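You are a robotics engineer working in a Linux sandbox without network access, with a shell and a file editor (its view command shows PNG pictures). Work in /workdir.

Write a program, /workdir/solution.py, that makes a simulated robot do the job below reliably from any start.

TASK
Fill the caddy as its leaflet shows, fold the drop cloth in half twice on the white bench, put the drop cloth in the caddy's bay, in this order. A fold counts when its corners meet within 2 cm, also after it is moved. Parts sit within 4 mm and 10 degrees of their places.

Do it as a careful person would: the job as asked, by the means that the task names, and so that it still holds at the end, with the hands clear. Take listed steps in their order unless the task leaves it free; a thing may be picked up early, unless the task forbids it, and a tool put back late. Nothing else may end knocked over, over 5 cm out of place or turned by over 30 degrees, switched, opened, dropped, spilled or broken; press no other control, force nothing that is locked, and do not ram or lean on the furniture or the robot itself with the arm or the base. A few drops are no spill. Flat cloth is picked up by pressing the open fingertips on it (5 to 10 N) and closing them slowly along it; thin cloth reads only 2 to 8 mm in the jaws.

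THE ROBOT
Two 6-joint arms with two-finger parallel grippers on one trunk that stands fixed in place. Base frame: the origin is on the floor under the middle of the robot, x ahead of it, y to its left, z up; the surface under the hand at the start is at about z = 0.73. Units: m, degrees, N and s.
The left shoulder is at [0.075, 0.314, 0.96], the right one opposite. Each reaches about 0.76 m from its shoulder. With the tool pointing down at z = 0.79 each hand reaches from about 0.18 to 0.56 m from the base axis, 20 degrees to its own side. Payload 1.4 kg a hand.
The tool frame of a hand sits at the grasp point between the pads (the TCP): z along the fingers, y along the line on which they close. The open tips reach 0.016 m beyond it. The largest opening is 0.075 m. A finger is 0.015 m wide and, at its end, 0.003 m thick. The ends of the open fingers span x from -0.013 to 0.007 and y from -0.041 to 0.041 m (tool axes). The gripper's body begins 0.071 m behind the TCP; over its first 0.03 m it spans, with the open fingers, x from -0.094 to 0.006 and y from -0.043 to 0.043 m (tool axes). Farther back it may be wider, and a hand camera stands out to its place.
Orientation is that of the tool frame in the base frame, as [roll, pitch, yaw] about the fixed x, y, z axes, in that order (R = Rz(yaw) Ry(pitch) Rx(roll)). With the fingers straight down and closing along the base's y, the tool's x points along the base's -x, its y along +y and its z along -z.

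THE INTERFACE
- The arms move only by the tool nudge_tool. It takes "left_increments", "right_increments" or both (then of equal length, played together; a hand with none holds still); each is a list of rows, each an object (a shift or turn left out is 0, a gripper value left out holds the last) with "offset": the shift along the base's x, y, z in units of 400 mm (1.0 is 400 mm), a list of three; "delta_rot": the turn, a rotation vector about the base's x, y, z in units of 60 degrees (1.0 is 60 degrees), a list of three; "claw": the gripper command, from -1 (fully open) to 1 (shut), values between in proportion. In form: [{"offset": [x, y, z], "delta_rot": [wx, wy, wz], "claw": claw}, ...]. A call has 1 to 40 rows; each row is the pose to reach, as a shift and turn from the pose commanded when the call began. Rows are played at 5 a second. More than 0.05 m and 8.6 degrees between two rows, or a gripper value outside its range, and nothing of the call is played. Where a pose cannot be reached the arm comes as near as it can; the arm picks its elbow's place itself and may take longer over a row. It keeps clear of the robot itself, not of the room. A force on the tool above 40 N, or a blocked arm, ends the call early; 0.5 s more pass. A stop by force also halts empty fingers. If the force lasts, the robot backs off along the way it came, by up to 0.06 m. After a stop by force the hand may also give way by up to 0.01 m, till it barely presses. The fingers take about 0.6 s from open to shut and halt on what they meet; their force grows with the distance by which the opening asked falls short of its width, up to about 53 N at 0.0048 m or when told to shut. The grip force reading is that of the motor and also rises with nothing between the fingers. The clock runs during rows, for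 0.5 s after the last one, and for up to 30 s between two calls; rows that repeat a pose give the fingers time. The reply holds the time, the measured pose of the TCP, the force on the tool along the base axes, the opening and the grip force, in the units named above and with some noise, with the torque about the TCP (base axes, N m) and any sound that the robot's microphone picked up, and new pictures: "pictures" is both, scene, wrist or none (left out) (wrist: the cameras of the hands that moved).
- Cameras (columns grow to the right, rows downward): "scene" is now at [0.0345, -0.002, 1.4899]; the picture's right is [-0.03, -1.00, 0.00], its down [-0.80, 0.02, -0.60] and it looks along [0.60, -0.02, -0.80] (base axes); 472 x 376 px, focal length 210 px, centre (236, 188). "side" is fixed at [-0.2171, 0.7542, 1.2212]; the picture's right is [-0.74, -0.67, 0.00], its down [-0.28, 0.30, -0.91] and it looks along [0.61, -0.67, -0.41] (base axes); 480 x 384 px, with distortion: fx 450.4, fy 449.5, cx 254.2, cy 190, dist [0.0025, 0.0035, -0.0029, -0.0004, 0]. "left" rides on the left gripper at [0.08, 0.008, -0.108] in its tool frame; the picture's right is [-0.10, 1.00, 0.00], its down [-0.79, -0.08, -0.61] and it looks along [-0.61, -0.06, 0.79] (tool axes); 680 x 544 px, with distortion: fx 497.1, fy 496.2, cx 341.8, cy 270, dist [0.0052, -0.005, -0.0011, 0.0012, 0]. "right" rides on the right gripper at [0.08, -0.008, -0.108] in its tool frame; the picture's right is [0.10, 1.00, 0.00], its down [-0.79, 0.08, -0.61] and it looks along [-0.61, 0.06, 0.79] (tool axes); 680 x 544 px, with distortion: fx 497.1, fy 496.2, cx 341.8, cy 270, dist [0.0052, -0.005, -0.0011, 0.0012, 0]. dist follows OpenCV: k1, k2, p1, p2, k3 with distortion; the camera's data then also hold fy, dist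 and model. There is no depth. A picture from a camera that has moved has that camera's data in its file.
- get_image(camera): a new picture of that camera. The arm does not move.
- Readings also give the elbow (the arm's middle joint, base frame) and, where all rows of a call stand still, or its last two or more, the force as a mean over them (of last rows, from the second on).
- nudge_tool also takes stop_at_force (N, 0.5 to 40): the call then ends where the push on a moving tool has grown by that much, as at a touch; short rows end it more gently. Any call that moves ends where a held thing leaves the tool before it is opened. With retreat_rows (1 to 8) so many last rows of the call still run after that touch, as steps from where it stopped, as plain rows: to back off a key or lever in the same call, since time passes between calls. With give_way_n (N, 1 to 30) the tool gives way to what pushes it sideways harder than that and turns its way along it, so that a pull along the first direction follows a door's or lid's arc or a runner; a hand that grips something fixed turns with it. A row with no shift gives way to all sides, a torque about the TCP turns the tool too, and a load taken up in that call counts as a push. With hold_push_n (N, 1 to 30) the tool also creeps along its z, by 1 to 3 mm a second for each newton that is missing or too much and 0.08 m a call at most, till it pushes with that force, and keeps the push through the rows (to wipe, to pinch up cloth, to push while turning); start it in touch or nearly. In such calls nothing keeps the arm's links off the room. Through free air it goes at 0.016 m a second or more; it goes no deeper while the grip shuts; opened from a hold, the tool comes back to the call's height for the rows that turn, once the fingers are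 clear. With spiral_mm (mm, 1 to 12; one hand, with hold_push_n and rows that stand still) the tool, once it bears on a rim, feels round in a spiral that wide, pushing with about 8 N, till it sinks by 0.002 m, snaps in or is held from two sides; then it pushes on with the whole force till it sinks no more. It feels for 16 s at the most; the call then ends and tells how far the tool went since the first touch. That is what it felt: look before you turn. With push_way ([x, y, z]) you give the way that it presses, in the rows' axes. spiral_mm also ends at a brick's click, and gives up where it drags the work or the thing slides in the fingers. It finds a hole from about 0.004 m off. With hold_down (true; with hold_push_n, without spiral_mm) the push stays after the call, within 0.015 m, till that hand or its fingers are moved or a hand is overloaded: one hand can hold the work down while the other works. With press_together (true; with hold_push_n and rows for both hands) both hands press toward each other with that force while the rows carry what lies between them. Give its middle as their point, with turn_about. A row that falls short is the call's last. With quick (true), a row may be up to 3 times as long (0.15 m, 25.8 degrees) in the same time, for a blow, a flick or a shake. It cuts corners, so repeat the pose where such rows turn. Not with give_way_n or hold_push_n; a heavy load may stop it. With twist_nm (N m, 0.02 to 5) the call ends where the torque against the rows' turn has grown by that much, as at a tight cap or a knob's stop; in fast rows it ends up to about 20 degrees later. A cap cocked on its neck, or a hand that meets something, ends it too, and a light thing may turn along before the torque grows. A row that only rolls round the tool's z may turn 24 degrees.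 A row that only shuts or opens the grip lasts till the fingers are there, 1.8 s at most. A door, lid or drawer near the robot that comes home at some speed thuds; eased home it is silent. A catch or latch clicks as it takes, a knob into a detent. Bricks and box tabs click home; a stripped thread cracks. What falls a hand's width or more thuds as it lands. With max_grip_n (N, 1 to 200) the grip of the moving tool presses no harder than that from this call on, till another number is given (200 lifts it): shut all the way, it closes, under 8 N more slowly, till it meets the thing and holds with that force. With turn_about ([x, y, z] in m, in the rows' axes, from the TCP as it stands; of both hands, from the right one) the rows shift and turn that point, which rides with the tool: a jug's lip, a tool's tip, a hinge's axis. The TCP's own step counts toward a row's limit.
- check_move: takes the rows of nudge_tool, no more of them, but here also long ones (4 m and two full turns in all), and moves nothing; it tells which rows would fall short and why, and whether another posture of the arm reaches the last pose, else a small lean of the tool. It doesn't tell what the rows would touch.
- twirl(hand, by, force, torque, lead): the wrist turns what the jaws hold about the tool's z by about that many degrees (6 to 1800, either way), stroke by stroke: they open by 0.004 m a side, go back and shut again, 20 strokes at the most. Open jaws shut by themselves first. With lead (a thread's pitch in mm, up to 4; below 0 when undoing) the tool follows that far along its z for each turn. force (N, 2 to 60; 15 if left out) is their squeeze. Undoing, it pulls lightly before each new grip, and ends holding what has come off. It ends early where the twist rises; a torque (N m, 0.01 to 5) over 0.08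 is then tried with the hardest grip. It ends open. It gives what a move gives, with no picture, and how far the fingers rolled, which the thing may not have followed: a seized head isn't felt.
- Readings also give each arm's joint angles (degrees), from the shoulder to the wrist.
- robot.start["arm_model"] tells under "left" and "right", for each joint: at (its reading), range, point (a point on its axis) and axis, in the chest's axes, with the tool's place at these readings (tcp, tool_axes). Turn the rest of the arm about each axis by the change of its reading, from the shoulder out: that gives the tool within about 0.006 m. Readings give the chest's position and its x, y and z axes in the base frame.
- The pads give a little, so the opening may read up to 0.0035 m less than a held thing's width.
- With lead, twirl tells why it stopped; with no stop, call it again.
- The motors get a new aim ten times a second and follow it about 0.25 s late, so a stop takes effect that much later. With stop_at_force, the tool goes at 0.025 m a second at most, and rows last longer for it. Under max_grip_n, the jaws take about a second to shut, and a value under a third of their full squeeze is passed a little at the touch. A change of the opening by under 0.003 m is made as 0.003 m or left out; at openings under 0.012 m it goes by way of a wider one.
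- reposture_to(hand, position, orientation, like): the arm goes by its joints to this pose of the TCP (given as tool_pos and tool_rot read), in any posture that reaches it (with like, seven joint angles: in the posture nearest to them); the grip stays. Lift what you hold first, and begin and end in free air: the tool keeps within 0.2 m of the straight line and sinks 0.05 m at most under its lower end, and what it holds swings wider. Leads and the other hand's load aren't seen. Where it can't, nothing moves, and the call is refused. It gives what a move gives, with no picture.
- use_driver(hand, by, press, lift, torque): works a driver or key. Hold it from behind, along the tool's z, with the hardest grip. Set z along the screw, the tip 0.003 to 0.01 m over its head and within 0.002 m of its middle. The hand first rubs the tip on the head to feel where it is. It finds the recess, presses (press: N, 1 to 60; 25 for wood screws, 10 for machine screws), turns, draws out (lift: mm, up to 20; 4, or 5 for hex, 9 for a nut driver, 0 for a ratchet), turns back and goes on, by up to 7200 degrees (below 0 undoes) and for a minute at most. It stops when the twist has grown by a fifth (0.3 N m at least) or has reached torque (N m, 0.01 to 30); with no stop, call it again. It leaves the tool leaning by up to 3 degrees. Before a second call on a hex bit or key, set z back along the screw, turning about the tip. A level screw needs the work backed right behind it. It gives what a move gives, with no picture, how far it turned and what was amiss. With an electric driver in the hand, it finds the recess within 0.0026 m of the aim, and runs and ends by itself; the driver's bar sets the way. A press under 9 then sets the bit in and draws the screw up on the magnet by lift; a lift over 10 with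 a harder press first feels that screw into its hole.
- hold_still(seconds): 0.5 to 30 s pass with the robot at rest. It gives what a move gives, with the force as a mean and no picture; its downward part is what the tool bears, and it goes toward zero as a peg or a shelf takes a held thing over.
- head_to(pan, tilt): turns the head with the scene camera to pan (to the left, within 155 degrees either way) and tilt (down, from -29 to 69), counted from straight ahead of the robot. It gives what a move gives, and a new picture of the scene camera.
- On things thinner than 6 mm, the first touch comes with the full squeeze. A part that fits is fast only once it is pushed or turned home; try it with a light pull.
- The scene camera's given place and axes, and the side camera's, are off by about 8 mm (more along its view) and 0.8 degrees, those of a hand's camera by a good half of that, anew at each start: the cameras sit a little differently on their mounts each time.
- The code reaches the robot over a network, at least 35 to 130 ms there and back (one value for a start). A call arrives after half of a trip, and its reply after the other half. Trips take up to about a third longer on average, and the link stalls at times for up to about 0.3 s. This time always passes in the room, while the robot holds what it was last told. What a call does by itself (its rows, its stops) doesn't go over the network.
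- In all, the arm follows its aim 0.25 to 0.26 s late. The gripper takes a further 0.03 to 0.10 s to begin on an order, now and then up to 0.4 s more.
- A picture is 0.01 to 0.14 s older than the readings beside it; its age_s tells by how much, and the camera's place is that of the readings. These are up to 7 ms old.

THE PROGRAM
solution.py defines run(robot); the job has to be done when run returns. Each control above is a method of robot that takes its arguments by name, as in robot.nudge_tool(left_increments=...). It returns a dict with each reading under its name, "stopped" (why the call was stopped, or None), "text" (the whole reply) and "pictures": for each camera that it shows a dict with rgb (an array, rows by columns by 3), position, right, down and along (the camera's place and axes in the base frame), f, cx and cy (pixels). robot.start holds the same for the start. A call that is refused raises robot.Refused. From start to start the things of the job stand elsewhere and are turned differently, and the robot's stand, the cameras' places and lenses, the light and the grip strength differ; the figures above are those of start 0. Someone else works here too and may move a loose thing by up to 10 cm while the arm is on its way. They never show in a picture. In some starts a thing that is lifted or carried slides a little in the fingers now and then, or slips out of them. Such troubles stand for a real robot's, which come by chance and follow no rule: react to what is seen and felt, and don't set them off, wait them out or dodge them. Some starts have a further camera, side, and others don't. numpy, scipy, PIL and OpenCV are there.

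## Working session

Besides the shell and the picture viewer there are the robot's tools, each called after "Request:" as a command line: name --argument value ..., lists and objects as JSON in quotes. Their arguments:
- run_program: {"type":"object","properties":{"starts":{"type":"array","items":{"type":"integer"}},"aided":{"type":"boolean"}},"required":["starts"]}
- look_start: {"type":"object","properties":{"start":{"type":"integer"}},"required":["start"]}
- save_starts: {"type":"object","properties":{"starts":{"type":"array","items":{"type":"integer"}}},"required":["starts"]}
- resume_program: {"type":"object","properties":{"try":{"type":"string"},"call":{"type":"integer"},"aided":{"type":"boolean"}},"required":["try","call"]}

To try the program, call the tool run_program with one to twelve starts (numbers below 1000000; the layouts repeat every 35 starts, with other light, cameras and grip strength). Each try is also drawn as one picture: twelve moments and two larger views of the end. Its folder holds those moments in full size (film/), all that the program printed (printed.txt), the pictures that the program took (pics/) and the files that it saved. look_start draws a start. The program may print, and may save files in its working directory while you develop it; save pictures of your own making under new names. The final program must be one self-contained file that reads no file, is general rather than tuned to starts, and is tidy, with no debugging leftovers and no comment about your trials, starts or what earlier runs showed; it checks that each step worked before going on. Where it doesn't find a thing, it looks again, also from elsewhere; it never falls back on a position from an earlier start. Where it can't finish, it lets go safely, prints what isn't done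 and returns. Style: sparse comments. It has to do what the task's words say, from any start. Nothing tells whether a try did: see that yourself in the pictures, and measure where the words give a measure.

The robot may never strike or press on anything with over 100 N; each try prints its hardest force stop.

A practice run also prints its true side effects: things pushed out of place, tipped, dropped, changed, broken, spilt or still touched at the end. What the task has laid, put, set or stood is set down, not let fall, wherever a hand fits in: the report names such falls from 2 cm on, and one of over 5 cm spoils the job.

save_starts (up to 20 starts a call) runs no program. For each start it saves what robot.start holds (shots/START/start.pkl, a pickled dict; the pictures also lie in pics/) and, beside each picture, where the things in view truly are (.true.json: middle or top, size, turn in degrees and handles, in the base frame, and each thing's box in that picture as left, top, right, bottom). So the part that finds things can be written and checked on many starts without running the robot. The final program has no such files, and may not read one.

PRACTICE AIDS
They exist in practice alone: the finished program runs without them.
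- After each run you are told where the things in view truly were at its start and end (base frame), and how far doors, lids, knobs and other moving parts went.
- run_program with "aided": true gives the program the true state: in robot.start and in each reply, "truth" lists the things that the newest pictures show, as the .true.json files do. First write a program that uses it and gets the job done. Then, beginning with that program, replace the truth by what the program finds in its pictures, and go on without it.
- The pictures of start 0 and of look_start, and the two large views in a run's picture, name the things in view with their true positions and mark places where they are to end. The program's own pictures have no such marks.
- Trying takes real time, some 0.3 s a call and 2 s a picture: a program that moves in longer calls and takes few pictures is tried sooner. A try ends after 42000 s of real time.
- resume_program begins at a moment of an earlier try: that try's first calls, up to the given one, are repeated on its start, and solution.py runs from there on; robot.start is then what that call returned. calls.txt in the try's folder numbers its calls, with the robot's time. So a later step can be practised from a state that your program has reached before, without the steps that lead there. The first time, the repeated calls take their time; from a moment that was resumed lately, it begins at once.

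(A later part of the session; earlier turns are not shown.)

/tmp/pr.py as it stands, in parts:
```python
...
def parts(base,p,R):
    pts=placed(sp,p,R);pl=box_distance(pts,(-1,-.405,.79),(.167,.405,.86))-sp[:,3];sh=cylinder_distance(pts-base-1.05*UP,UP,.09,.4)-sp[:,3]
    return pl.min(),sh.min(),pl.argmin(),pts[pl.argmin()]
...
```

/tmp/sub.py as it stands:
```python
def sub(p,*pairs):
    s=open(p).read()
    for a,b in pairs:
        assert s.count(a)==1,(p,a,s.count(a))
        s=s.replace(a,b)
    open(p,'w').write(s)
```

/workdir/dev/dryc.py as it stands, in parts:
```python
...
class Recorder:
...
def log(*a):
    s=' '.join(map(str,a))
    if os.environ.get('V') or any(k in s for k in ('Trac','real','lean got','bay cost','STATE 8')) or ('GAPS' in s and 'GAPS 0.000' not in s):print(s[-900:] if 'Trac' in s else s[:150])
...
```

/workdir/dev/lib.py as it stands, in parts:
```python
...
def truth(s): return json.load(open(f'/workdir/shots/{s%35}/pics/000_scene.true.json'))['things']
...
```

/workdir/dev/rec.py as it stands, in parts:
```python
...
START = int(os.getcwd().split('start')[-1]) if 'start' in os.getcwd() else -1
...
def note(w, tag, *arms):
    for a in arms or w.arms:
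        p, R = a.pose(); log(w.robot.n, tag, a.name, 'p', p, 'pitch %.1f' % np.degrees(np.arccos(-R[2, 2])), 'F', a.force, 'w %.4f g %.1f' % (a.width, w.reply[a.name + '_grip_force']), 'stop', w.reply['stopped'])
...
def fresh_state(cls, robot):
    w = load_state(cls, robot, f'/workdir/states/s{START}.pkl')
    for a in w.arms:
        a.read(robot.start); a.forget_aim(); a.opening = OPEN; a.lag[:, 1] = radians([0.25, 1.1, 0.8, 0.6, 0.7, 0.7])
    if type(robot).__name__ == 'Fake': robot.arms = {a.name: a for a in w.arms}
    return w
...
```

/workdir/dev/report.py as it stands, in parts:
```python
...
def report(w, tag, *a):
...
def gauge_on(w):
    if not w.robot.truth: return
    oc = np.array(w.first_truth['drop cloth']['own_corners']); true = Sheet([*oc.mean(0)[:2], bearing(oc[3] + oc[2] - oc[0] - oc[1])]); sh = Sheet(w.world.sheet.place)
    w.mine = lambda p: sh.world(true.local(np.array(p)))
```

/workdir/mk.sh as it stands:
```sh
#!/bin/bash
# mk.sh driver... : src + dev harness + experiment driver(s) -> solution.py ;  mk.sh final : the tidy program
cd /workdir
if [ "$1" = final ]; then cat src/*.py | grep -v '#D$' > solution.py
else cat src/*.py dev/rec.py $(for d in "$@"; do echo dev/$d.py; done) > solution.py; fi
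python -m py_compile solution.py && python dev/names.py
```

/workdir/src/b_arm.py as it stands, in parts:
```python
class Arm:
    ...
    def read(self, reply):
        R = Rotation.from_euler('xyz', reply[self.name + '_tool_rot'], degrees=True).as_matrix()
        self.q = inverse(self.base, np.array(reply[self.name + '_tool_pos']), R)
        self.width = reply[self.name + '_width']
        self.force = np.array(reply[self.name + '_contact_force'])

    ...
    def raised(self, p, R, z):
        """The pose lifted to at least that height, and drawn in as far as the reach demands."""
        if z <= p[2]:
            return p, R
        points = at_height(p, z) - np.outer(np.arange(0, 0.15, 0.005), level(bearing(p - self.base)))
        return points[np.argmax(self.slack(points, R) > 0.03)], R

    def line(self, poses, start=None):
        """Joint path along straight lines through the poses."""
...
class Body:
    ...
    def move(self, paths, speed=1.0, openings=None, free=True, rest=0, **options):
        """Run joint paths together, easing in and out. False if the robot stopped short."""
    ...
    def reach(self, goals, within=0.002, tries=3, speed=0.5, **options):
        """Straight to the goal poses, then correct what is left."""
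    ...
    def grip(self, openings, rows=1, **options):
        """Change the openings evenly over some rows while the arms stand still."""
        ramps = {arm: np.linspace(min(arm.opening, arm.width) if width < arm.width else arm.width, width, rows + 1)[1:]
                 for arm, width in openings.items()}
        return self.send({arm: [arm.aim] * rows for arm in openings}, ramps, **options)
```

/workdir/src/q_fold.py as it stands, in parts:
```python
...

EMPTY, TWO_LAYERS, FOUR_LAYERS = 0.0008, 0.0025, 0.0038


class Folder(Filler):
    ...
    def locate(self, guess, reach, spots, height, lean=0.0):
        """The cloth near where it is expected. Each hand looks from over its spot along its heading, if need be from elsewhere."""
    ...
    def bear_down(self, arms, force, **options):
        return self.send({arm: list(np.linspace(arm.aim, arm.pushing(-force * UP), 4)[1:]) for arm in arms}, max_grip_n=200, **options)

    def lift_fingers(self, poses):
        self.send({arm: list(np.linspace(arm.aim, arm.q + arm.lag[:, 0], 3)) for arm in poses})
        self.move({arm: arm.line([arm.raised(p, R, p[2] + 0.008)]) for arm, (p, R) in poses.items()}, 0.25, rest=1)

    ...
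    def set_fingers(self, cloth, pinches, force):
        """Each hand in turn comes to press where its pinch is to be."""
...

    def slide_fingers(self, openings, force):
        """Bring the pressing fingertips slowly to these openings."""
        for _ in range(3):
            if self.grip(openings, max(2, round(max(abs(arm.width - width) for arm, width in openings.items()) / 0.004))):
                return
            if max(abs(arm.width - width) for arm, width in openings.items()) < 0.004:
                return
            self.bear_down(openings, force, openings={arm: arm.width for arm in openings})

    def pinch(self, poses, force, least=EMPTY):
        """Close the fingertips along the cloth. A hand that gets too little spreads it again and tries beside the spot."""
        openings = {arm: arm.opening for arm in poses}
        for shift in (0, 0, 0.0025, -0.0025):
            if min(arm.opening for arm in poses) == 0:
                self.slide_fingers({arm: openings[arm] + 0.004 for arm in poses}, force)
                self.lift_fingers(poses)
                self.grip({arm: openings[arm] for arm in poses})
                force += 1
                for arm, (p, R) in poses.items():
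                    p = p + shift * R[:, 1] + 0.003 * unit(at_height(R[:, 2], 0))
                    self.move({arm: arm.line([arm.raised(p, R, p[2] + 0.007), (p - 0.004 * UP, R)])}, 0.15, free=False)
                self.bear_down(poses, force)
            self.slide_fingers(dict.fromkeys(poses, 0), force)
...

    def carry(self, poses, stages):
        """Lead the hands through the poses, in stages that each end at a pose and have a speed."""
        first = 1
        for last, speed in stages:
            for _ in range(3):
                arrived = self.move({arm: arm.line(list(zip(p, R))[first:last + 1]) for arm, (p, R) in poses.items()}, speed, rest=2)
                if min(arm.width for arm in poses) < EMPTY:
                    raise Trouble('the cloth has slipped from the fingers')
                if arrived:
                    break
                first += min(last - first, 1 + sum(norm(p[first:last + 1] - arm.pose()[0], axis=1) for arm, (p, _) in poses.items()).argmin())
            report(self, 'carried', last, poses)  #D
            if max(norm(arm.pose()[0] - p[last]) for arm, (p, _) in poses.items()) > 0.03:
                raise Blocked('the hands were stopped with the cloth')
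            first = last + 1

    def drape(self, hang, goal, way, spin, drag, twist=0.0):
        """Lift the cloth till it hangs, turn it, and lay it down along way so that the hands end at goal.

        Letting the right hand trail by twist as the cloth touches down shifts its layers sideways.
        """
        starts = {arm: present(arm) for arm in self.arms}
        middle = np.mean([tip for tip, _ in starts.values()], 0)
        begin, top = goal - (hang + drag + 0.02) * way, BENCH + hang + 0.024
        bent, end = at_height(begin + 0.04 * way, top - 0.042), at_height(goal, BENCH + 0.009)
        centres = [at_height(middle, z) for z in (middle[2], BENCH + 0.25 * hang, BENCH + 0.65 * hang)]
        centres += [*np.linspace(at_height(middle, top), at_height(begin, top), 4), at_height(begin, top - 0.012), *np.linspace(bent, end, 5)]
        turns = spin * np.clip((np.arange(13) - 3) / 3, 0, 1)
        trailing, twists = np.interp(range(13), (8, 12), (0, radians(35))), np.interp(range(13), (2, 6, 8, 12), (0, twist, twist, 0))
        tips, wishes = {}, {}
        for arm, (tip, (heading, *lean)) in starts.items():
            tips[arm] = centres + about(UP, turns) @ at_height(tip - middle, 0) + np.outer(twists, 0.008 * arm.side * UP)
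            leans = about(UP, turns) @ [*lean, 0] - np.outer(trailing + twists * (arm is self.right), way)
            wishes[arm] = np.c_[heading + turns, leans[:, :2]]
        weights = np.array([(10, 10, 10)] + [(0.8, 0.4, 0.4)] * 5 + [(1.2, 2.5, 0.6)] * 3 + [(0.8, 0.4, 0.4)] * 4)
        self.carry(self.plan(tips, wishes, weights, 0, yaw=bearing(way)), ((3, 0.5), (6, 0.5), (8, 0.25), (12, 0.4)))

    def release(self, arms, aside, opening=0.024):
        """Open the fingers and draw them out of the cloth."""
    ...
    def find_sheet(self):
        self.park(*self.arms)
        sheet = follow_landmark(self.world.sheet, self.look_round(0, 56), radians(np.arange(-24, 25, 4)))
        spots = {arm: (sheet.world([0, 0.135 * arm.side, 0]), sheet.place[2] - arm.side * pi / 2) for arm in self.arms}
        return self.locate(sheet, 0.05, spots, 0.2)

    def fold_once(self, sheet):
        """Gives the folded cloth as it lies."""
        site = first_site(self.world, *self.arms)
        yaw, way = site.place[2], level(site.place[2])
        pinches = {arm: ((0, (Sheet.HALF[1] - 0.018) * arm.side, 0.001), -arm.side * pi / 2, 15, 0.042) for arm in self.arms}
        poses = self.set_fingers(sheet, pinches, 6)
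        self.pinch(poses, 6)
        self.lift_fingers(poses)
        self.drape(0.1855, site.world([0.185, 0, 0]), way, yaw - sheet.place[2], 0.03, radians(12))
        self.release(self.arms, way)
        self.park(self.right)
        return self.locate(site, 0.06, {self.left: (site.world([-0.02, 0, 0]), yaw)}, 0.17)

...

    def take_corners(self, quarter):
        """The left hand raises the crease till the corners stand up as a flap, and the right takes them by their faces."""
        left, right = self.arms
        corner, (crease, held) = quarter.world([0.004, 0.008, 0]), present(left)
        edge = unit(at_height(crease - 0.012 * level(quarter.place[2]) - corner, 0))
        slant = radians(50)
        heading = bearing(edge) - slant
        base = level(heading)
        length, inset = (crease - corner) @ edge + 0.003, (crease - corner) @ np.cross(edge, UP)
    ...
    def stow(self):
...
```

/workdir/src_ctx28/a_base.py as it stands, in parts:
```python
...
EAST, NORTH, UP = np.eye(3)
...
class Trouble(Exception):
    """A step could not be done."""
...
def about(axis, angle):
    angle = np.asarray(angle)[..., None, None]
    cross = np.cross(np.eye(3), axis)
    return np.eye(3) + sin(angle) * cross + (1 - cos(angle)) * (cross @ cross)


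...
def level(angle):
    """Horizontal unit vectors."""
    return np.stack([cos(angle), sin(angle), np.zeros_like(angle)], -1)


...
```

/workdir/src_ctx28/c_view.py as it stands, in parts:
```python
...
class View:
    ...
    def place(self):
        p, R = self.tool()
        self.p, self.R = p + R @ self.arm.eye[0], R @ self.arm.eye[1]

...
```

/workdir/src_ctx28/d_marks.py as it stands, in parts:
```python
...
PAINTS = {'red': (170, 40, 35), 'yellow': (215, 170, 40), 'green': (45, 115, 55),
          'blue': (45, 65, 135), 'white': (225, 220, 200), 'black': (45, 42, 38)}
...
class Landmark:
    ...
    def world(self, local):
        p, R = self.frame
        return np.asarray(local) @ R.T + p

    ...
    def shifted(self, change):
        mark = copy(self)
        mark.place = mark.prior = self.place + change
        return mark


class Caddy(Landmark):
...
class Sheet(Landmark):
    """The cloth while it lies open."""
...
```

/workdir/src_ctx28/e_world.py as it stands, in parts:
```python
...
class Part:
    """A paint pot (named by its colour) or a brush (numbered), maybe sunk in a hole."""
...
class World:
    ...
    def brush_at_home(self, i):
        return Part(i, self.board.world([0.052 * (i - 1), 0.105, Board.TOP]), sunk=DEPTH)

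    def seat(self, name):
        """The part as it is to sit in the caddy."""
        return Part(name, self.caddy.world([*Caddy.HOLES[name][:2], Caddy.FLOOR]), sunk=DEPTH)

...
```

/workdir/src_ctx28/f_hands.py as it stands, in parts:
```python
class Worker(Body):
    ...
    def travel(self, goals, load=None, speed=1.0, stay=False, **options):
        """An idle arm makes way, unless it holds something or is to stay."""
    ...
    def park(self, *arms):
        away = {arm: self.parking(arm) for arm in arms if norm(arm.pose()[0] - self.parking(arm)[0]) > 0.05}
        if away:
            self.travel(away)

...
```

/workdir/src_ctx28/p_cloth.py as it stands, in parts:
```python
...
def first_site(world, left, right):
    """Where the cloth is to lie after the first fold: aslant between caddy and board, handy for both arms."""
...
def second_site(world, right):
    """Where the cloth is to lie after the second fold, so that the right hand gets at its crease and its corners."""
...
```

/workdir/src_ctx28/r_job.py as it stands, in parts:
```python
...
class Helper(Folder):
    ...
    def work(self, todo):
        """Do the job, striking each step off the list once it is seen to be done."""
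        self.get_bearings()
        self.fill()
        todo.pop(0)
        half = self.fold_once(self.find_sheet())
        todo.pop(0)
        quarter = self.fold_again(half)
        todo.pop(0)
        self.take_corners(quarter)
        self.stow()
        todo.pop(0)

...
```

View /tmp/v.png

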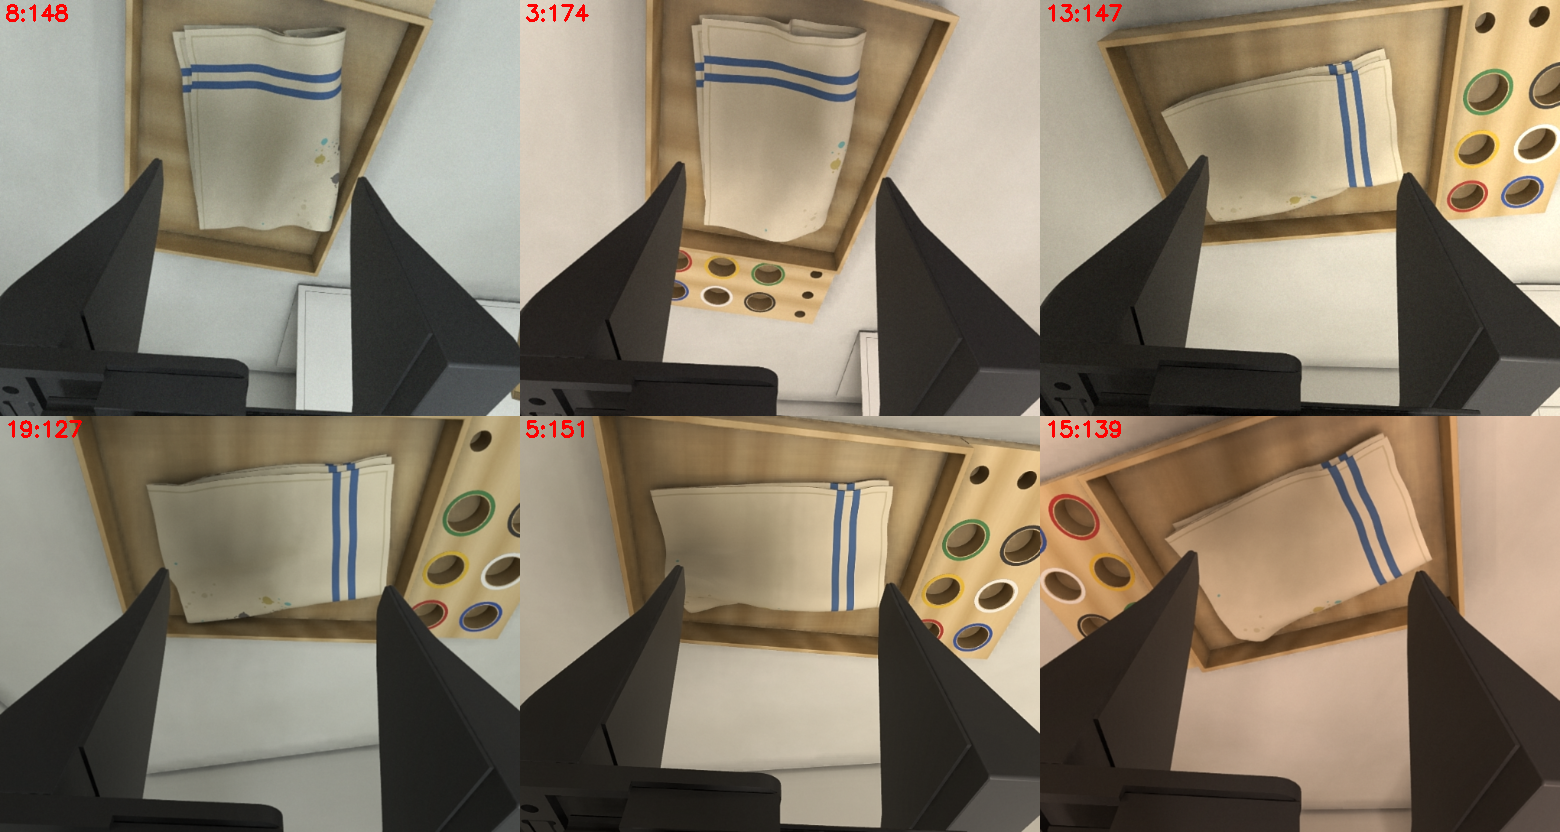

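```bash
cd /workdir; cp -r src src_ctx29; cat > /tmp/e.py <<'E'
exec(open('/tmp/sub.py').read())
s=open('src/q_fold.py').read()
a=s.index("    def slide_fingers("); b=s.index("    def carry(")
s=s[:a]+'''    def slide_fingers(self, openings, force):
        """Bring the pressing fingertips slowly to these openings."""
        for _ in range(4):
            if self.grip(openings, max(2, round(max(abs(arm.width - width) for arm, width in openings.items()) / 0.004))):
                return
            if max(abs(arm.width - width) for arm, width in openings.items()) > 0.004:
                self.bear_down(openings, force, openings={arm: arm.width for arm in openings})

    def pinch(self, cloth, pinches, force, *turns):
        """Close the fingertips along the cloth. Each turn names hands and the least that they are to hold, or all let go again."""
        poses = self.set_fingers(cloth, pinches, force)
        for arms, least in turns:
            self.slide_fingers(dict.fromkeys(arms, 0), force)
            note(self, 'closed', *arms)  #D
            report(self, 'led')  #D
            if not (held := min(arm.width for arm in arms) > least):
                self.slide_fingers(dict.fromkeys(poses, 0.046), force)
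                break
        self.lift_fingers(poses)
        return held

'''+s[b:]
a=s.index("    def fold_once("); b=s.index("    def take_corners(")
s=s[:a]+'''    def fold_once(self):
        """Gives the folded cloth as it lies, and the poses in which the hands let go of its crease."""
        pinches = {arm: ((0, (Sheet.HALF[1] - 0.018) * arm.side, 0.001), -arm.side * pi / 2, 15, 0.042) for arm in self.arms}
        for force in (6, 9, 12):
            sheet = self.find_sheet()
            if self.pinch(sheet, pinches, force, (self.arms, EMPTY)):
                return self.lay_half(sheet, TWISTS[0])
        raise Trouble('the fingers get no hold of the cloth')

    def lay_half(self, cloth, twist):
        site = first_site(self.world, *self.arms)
        yaw, way = site.place[2], level(site.place[2])
        self.drape(0.1855, site.world([0.185, 0, 0]), way, yaw - cloth.place[2], 0.03, twist)
        crease = {arm: arm.pose() for arm in self.arms}
        self.release(self.arms, way)
        self.park(self.right)
        return self.locate(site, 0.06, {self.left: (site.world([-0.02, 0, 0]), yaw)}, 0.17), crease

    def hang_anew(self, half, crease, twist):
        """Take the folded cloth by its crease again, and lay it down with its layers shifted."""
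        way = level(half.place[2])
        crease = {arm: (p - 0.003 * way, R) for arm, (p, R) in crease.items()}
        for arm in self.arms[::-1]:
            p, R = astride(crease[arm], way, 0.02)
            self.travel({arm: arm.raised(p, R, p[2] + 0.03)}, stay=True, openings={arm: 0.036})
        self.reach({arm: astride(pose, way, 0.02) for arm, pose in crease.items()}, tries=2)
        self.take_crease(crease, way)
        return self.lay_half(half, twist)

    def take_crease(self, poses, way):
        """Close the fingers round the loop of a crease, where they let go of it."""
        self.reach({arm: astride(pose, way) for arm, pose in poses.items()}, tries=1, speed=0.2, rest=1)
        self.grip(dict.fromkeys(poses, 0.018), 3)
        self.reach(poses, tries=1, speed=0.15)
        self.grip(dict.fromkeys(poses, 0), 4)
        report(self, 'again')  #D

    def fold_again(self, half, crease):
        """The left hand keeps hold of the new crease. Gives the folded cloth as it lies."""
        left, right = self.arms
        pinches = {right: ((0.178, -0.0005, 0.003), pi, 26, 0.043), left: ((0.019, -0.0003, 0.002), 0, 27, 0.042)}
        twists = list(TWISTS[1:])
        while not self.pinch(half, pinches, 9, ([left], TWO_LAYERS), ([right], EMPTY)):
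            if not twists:
                raise Trouble('the fingers get no hold of both layers of the cloth')
            half, crease = self.hang_anew(half, crease, twists.pop(0))
        report(self, 'pinched')  #D
        site = second_site(self.world, right)
        yaw, way = site.place[2], level(site.place[2] + pi / 2)
        self.drape(0.128, site.world([0.0915, 0.135, 0]), way, yaw - half.place[2], 0.025)
        self.release([right], way)
        self.rest_crease(way)
        return self.locate(site, 0.025, {right: (site.world([-0.025, -0.035, 0]), yaw + 0.7)}, 0.1, 0.3)

    def rest_crease(self, way):
        """Let the folded cloth lie by itself for a moment, and take it again."""
        left, pose = self.left, self.left.pose()
        self.grip({left: 0.014}, 2)
        self.move({left: left.line([astride(pose, way)])}, 0.15, {left: 0.036}, free=False)
        self.move({left: left.line([astride(pose, way, 0.02)])}, 0.25, rest=6)
        report(self, 'bench')  #D
        self.take_crease({left: pose}, way)

'''+s[b:]
open('src/q_fold.py','w').write(s)
sub('src/q_fold.py',("""EMPTY, TWO_LAYERS, FOUR_LAYERS = 0.0008, 0.0025, 0.0038

""","""EMPTY, TWO_LAYERS, FOUR_LAYERS = 0.0008, 0.0026, 0.0038
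TWISTS = radians([24, 36, 6, 24])


def astride(pose, way, back=0.0):
    \"\"\"The pose of open fingers about a crease that the shut ones held, drawn back along them by so much.\"\"\"
    p, R = pose
    return p + 0.003 * way + (0.018 * abs(R[2, 1]) - 0.004) * UP - back * R[:, 2], R

"""),
("""        trailing, twists = np.interp(range(13), (8, 12), (0, radians(35))), np.interp(range(13), (2, 6, 8, 12), (0, twist, twist, 0))
""","""        trailing, twists = np.interp(range(13), (8, 12), (0, radians(35))), np.interp(range(13), (2, 6, 8, 12), (0, twist, twist, 0))
        righted, former = np.interp(range(13), (0, 2), (0, 1)), about(UP, -spin) @ way
"""),
("""            leans = about(UP, turns) @ [*lean, 0] - np.outer(trailing + twists * (arm is self.right), way)
""","""            leans = np.r_[lean, 0] - np.outer(righted, former) * (former[:2] @ lean)
            leans = np.einsum('nij,nj->ni', about(UP, turns), leans) - np.outer(trailing + twists * (arm is self.right), way)
"""))
sub('src/r_job.py',("""        half = self.fold_once(self.find_sheet())
        todo.pop(0)
        quarter = self.fold_again(half)
""","""        half, crease = self.fold_once()
        todo.pop(0)
        quarter = self.fold_again(half, crease)
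"""))
E
python /tmp/e.py; cat dev/x21.py; cat dev/z1.py; cat dev/dc.sh; cat dev/fake.py | head -70; grep -n "fold_once\|fold_again" dev/dry*.py dev/y9.py
```

```text
exec(open('/workdir/dev/report.py').read())
STARTS = [1, 2, 3, 5, 7, 8, 10, 12, 13, 15, 16, 19]
def run(robot):
    w = fresh_state(Folder, Recorder(robot)); w.first_truth = dict(w.robot.truth); gauge_on(w); t0 = time.time()
    w.world.parts = {('seat', name): w.world.seat(name) for name in Caddy.HOLES} | {i: w.world.brush_at_home(i) for i in range(3)}
    for c in PAINTS:
        t = w.robot.truth.get(c + ' paint pot')
        if t and not isinstance(robot, Fake): w.world.parts[c] = Part(c, w.mine(t['centre']) - [0, 0, .022])
    if isinstance(robot, Fake): w.world.parts = {name: w.world.seat(name) for name in Caddy.HOLES}
    try:
        quarter = w.fold_again(w.fold_once(w.find_sheet()))
        w.take_corners(quarter); w.stow(); w.park(*w.arms)
    except Exception: log(traceback.format_exc()); print('ERR')
    finally: log('real %.0f sim %.0f' % (time.time() - t0, w.reply['time']))


LIMIT = 1900
class Logged(Helper):
    def get_bearings(s):
        s.first_truth = dict(s.robot.truth); super().get_bearings(); dump_state(s); gauge_on(s)
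        for a in s.arms: log(a.name, 'tilt', a.tilt, 'shift', a.shift, 'offsets', np.degrees(a.offsets))
    def fill(s):
        try: super().fill()
        except Exception as e:
            if isinstance(e, TimeoutError): raise
            log(traceback.format_exc()); print('FILL', repr(e)); s.retire()
        log('FILLED real %.0f sim %.0f' % (time.time() - s.t0, s.reply['time']), len(s.world.done)); dump_state(s, 'filled')
def run(robot):
    w = Logged(Recorder(robot)); w.t0 = time.time(); todo = [1, 2, 3, 4]
    try: w.work(todo)
    except Exception as e: log(traceback.format_exc()); print(todo, repr(e))
    try: w.retire()
    except Exception: log(traceback.format_exc()); print('ERR retire')
    log('real %.0f sim %.0f' % (time.time() - w.t0, w.reply['time']))
#!/bin/bash
# dc.sh driver : dry run of a cloth driver on ten starts
cd /workdir; export OMP_NUM_THREADS=1
timeout 550 python dev/dryc.py $1 ${A:-1 2 3 7 10 19} > /tmp/a.txt 2>&1 & timeout 550 python dev/dryc.py $1 ${B:-5 8 12 13 15 16} > /tmp/b.txt 2>&1; wait
cat /tmp/a.txt /tmp/b.txt | grep -v "${HIDE:-GAPS 0.00[0-3]}" | grep -v '^ *File\|^ *[~^]\|^Trace\|^$' | grep -v 'GAPS sidle 0.0[2-9]\|GAPS sidle 0.[1-9]' | sed 's/np.int64//g' | tr -s ' ' | tr '\n' ';' | sed 's/--/\n--/g; s/GAPS //g'
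# ideal robot for dry runs of a driver: exec after lib.py
class Fake:
    class Refused(Exception): pass
    def __init__(s, start):
        s.start = shot(start); s.r = {k: v for k, v in s.start.items()}; s.t = 0; s.n = 0
        s.pose = {h: (np.array(s.r[h + '_tool_pos']), Rotation.from_euler('xyz', s.r[h + '_tool_rot'], degrees=True).as_matrix()) for h in ('left', 'right')}
        s.truth = {t['name']: t for t in truth(start)}; s.fresh = truth(start)
    def floor(s, h, p, R):
        a = getattr(s, 'arms', {}).get(h)
        if a is None: return 0
        p, R = a.pose(inverse(a.base, p, R)); return BENCH + .001 - (p + R @ [0, 0, .0145])[2]
    def nudge_tool(s, **k):
        for h in ('left', 'right'):
            rows = k.get(h + '_increments')
            if rows:
                p, R = s.pose[h]; r = rows[-1]; s.pose[h] = p, R = p + .4 * np.array(r['offset']), turn(np.array(r['delta_rot']) * pi / 3) @ R
                s.r[h + '_tool_pos'] = p + UP * max(0, s.floor(h, p, R)); s.r[h + '_tool_rot'] = Rotation.from_matrix(R).as_euler('xyz', degrees=True); s.r[h + '_width'] = max(.003, (1 - r['claw']) / 2 * OPEN); n = len(rows)
        s.t += n * .2 + .6; s.n += 1
        return {**s.r, 'time': s.t, 'stopped': None, 'text': ''}
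    def __getattr__(s, name):
        if name.startswith('_'): raise AttributeError(name)
        return lambda **k: {**s.r, 'time': s.t, 'stopped': None, 'text': ''}
```

```bash
cd /workdir; sed -i 's/quarter = w.fold_again(w.fold_once(w.find_sheet()))/quarter = w.fold_again(*w.fold_once())/' dev/x21.py; cat > dev/x26.py <<'E'
exec(open('/workdir/dev/report.py').read())
PROVOKE = (1, 2, 12, 18, 16, 10)
class Try(Folder):
    first = True
    def lay_half(s, cloth, twist):
        if START in PROVOKE and isinstance(cloth, Sheet): twist = radians(-20)
        elif START in PROVOKE and s.first: twist = radians(24); s.first = False
        log('   TWIST %.0f' % np.degrees(twist)); return super().lay_half(cloth, twist)
    def pinch(s, cloth, *a):
        held = super().pinch(cloth, *a)
        if isinstance(s.robot, Fake) or isinstance(getattr(s.robot, '_r', None), Fake):
            if isinstance(cloth, Half) and not hasattr(s, 'missed'): s.missed = True; s.grip(dict.fromkeys(s.arms, .046)); return False
        return held
    def take_crease(s, poses, way):
        if len(poses) == 2 and s.robot.truth: s.robot.get_image(camera='left'); s.robot.get_image(camera='right')
        super().take_crease(poses, way)
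def run(robot):
    w = fresh_state(Try, Recorder(robot)); w.first_truth = dict(w.robot.truth); gauge_on(w); t0 = time.time()
    w.world.parts = {('seat', name): w.world.seat(name) for name in Caddy.HOLES} | {i: w.world.brush_at_home(i) for i in range(3)}
    for c in PAINTS:
        t = w.robot.truth.get(c + ' paint pot')
        if t and not isinstance(robot, Fake): w.world.parts[c] = Part(c, w.mine(t['centre']) - [0, 0, .022])
    if isinstance(robot, Fake): w.world.parts = {name: w.world.seat(name) for name in Caddy.HOLES}
    try:
        quarter = w.fold_again(*w.fold_once())
        w.take_corners(quarter); w.stow(); w.park(*w.arms)
    except Exception: log(traceback.format_exc()); print('ERR')
    finally: log('real %.0f sim %.0f' % (time.time() - t0, w.reply['time']))
E
cat dev/dryc.py; ./mk.sh x26; A="1 2 12 18" B="16 10 6 14" dev/dc.sh x26 | cut -c1-700
```

```text
# dry run of a cloth driver with an ideal robot: dryc.py driver start...
exec(open('/workdir/dev/lib.py').read());exec(open('/workdir/dev/fake.py').read());exec(open('/workdir/dev/rec.py').read())
class Recorder:
    def __new__(c,r):return r
exec(open(f'/workdir/dev/{sys.argv[1]}.py').read())
Arm.learn=lambda *a:None
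follow_landmark=lambda g,*a:g
fit_landmark=lambda g,*a:(g,1.)
find_landmark=lambda g,v,r:(g,1.)
fingertips_on=lambda *a:None
_t=Fake.nudge_tool
def _n(s,**k):
    r=_t(s,**k)
    for h in('left','right'):r[h+'_width']=s.r[h+'_width']=max(.0045,r[h+'_width'])
    return r
Fake.nudge_tool=_n
Worker.picture=lambda s,a:None
def log(*a):
    s=' '.join(map(str,a))
    if os.environ.get('V') or any(k in s for k in ('Trac','real','lean got','bay cost','STATE 8')) or ('GAPS' in s and 'GAPS 0.000' not in s):print(s[-900:] if 'Trac' in s else s[:150])
def note(*a):pass
for START in map(int,sys.argv[2:]):
    print('--',START);run(Fake(START))
names ok

-- 1; SITE 0.300 0.000 -50 cost 0.97; STATE 8 [245, -10, 0, 13, -2, 2, 16, -19]; SITE 0.300 0.000 -50 cost 0.97; STATE 8 [235, -11, -3, 9, -1, 3, 16, -19]; SITE 0.340 -0.045 -7 cost 1.05; 0.005 ((20), (6)) 2/2 8/8 5/11 3/12 | -2/4 -35/19 -27/25 -19/51; STATE 8 [156, 12, 3, 34, 12, -37, 1, -4]; cost 0.62;real 17 sim 247;
-- 2; SITE 0.330 0.030 -50 cost 1.07; STATE 8 [248, -12, 7, 10, -2, 3, 17, -19]; SITE 0.330 0.030 -50 cost 1.07; STATE 8 [233, -12, 4, 4, -2, 5, 18, -18]; SITE 0.355 -0.015 -15 cost 0.95; STATE 8 [151, 11, -6, 33, 5, -33, 12, -12]; cost 0.85;real 12 sim 249;
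-- 12; SITE 0.345 0.070 -50 cost 1.00; STATE 8 [249, -13, 9, 10, -1, 2, 17, -19]; SITE 0.345 0.070 -50 cost 1.00; STATE 8 [233, -13, 5, 5, -1, 3, 16, -19]; SITE 0.340 -0.045 -7 cost 1.05; STATE 8 [150, 13, 8, 39, 9, -39, -5, -2]; cost 0.49;real 13 sim 250;
-- 18; SITE 0.360 0.030 -50 cost 1.58; STATE 8 [251, -14, 6, 6, -6, 3, 13, -22]; SITE 0.360 0.030 -50 cost 1.58; STATE 8 [238, -12, 5, 5, -1, 18, 19, -20]; SITE 0.340 0.015 -7 cost 0.71; STATE 8 [151, 13, -2, 38, 6, -29, 4, -5]; 0.008 ((8), (11)) 7/18 41/22 33/19 25/31; cost 0.66;real 13 sim 254;
-- 16; SITE 0.330 0.020 -50 cost 0.95; STATE 8 [248, -10, -1, 15, -2, 3, 15, -19]; SITE 0.330 0.020 -50 cost 0.95; STATE 8 [236, -11, -6, 6, -1, 5, 13, -19]; SITE 0.340 -0.045 -7 cost 1.05; STATE 8 [155, 13, 5, 35, 8, -38, -5, -5]; cost 0.47;real 13 sim 248;
-- 10; SITE 0.345 0.100 -65 cost 3.90; STATE 8 [253, -14, 21, -1, 1, -5, 34, -20]; SITE 0.345 0.100 -65 cost 3.90; STATE 8 [234, -13, 19, -9, -2, 0, 18, -17]; SITE 0.340 -0.030 -15 cost 0.94; STATE 8 [151, 13, -2, 37, 8, -32, 6, -7]; cost 0.52;real 21 sim 265;
-- 6; SITE 0.375 0.020 -55 cost 1.74; STATE 8 [252, 10, 8, 3, -6, 3, 13, 22]; SITE 0.375 0.020 -55 cost 1.74; STATE 8 [237, 12, 4, 0, -2, 5, 5, 36]; SITE 0.355 0.000 -15 cost 0.95; STATE 8 [154, 10, 2, 30, 6, -35, 15, -18]; 0.006 ((8), (11)) 10/22 27/26 16/23 9/40; cost 0.68;real 13 sim 256;
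-- 14; SITE 0.375 0.050 -50 cost 1.66; STATE 8 [252, 10, 8, 6, -6, 3, 15, 25]; SITE 0.375 0.050 -50 cost 1.66; STATE 8 [240, 13, 7, 7, -2, 5, 12, 37]; SITE 0.340 -0.045 -7 cost 1.05; STATE 8 [153, 14, -3, 35, 5, -37, -2, -4]; cost 0.51;real 10 sim 251;
```

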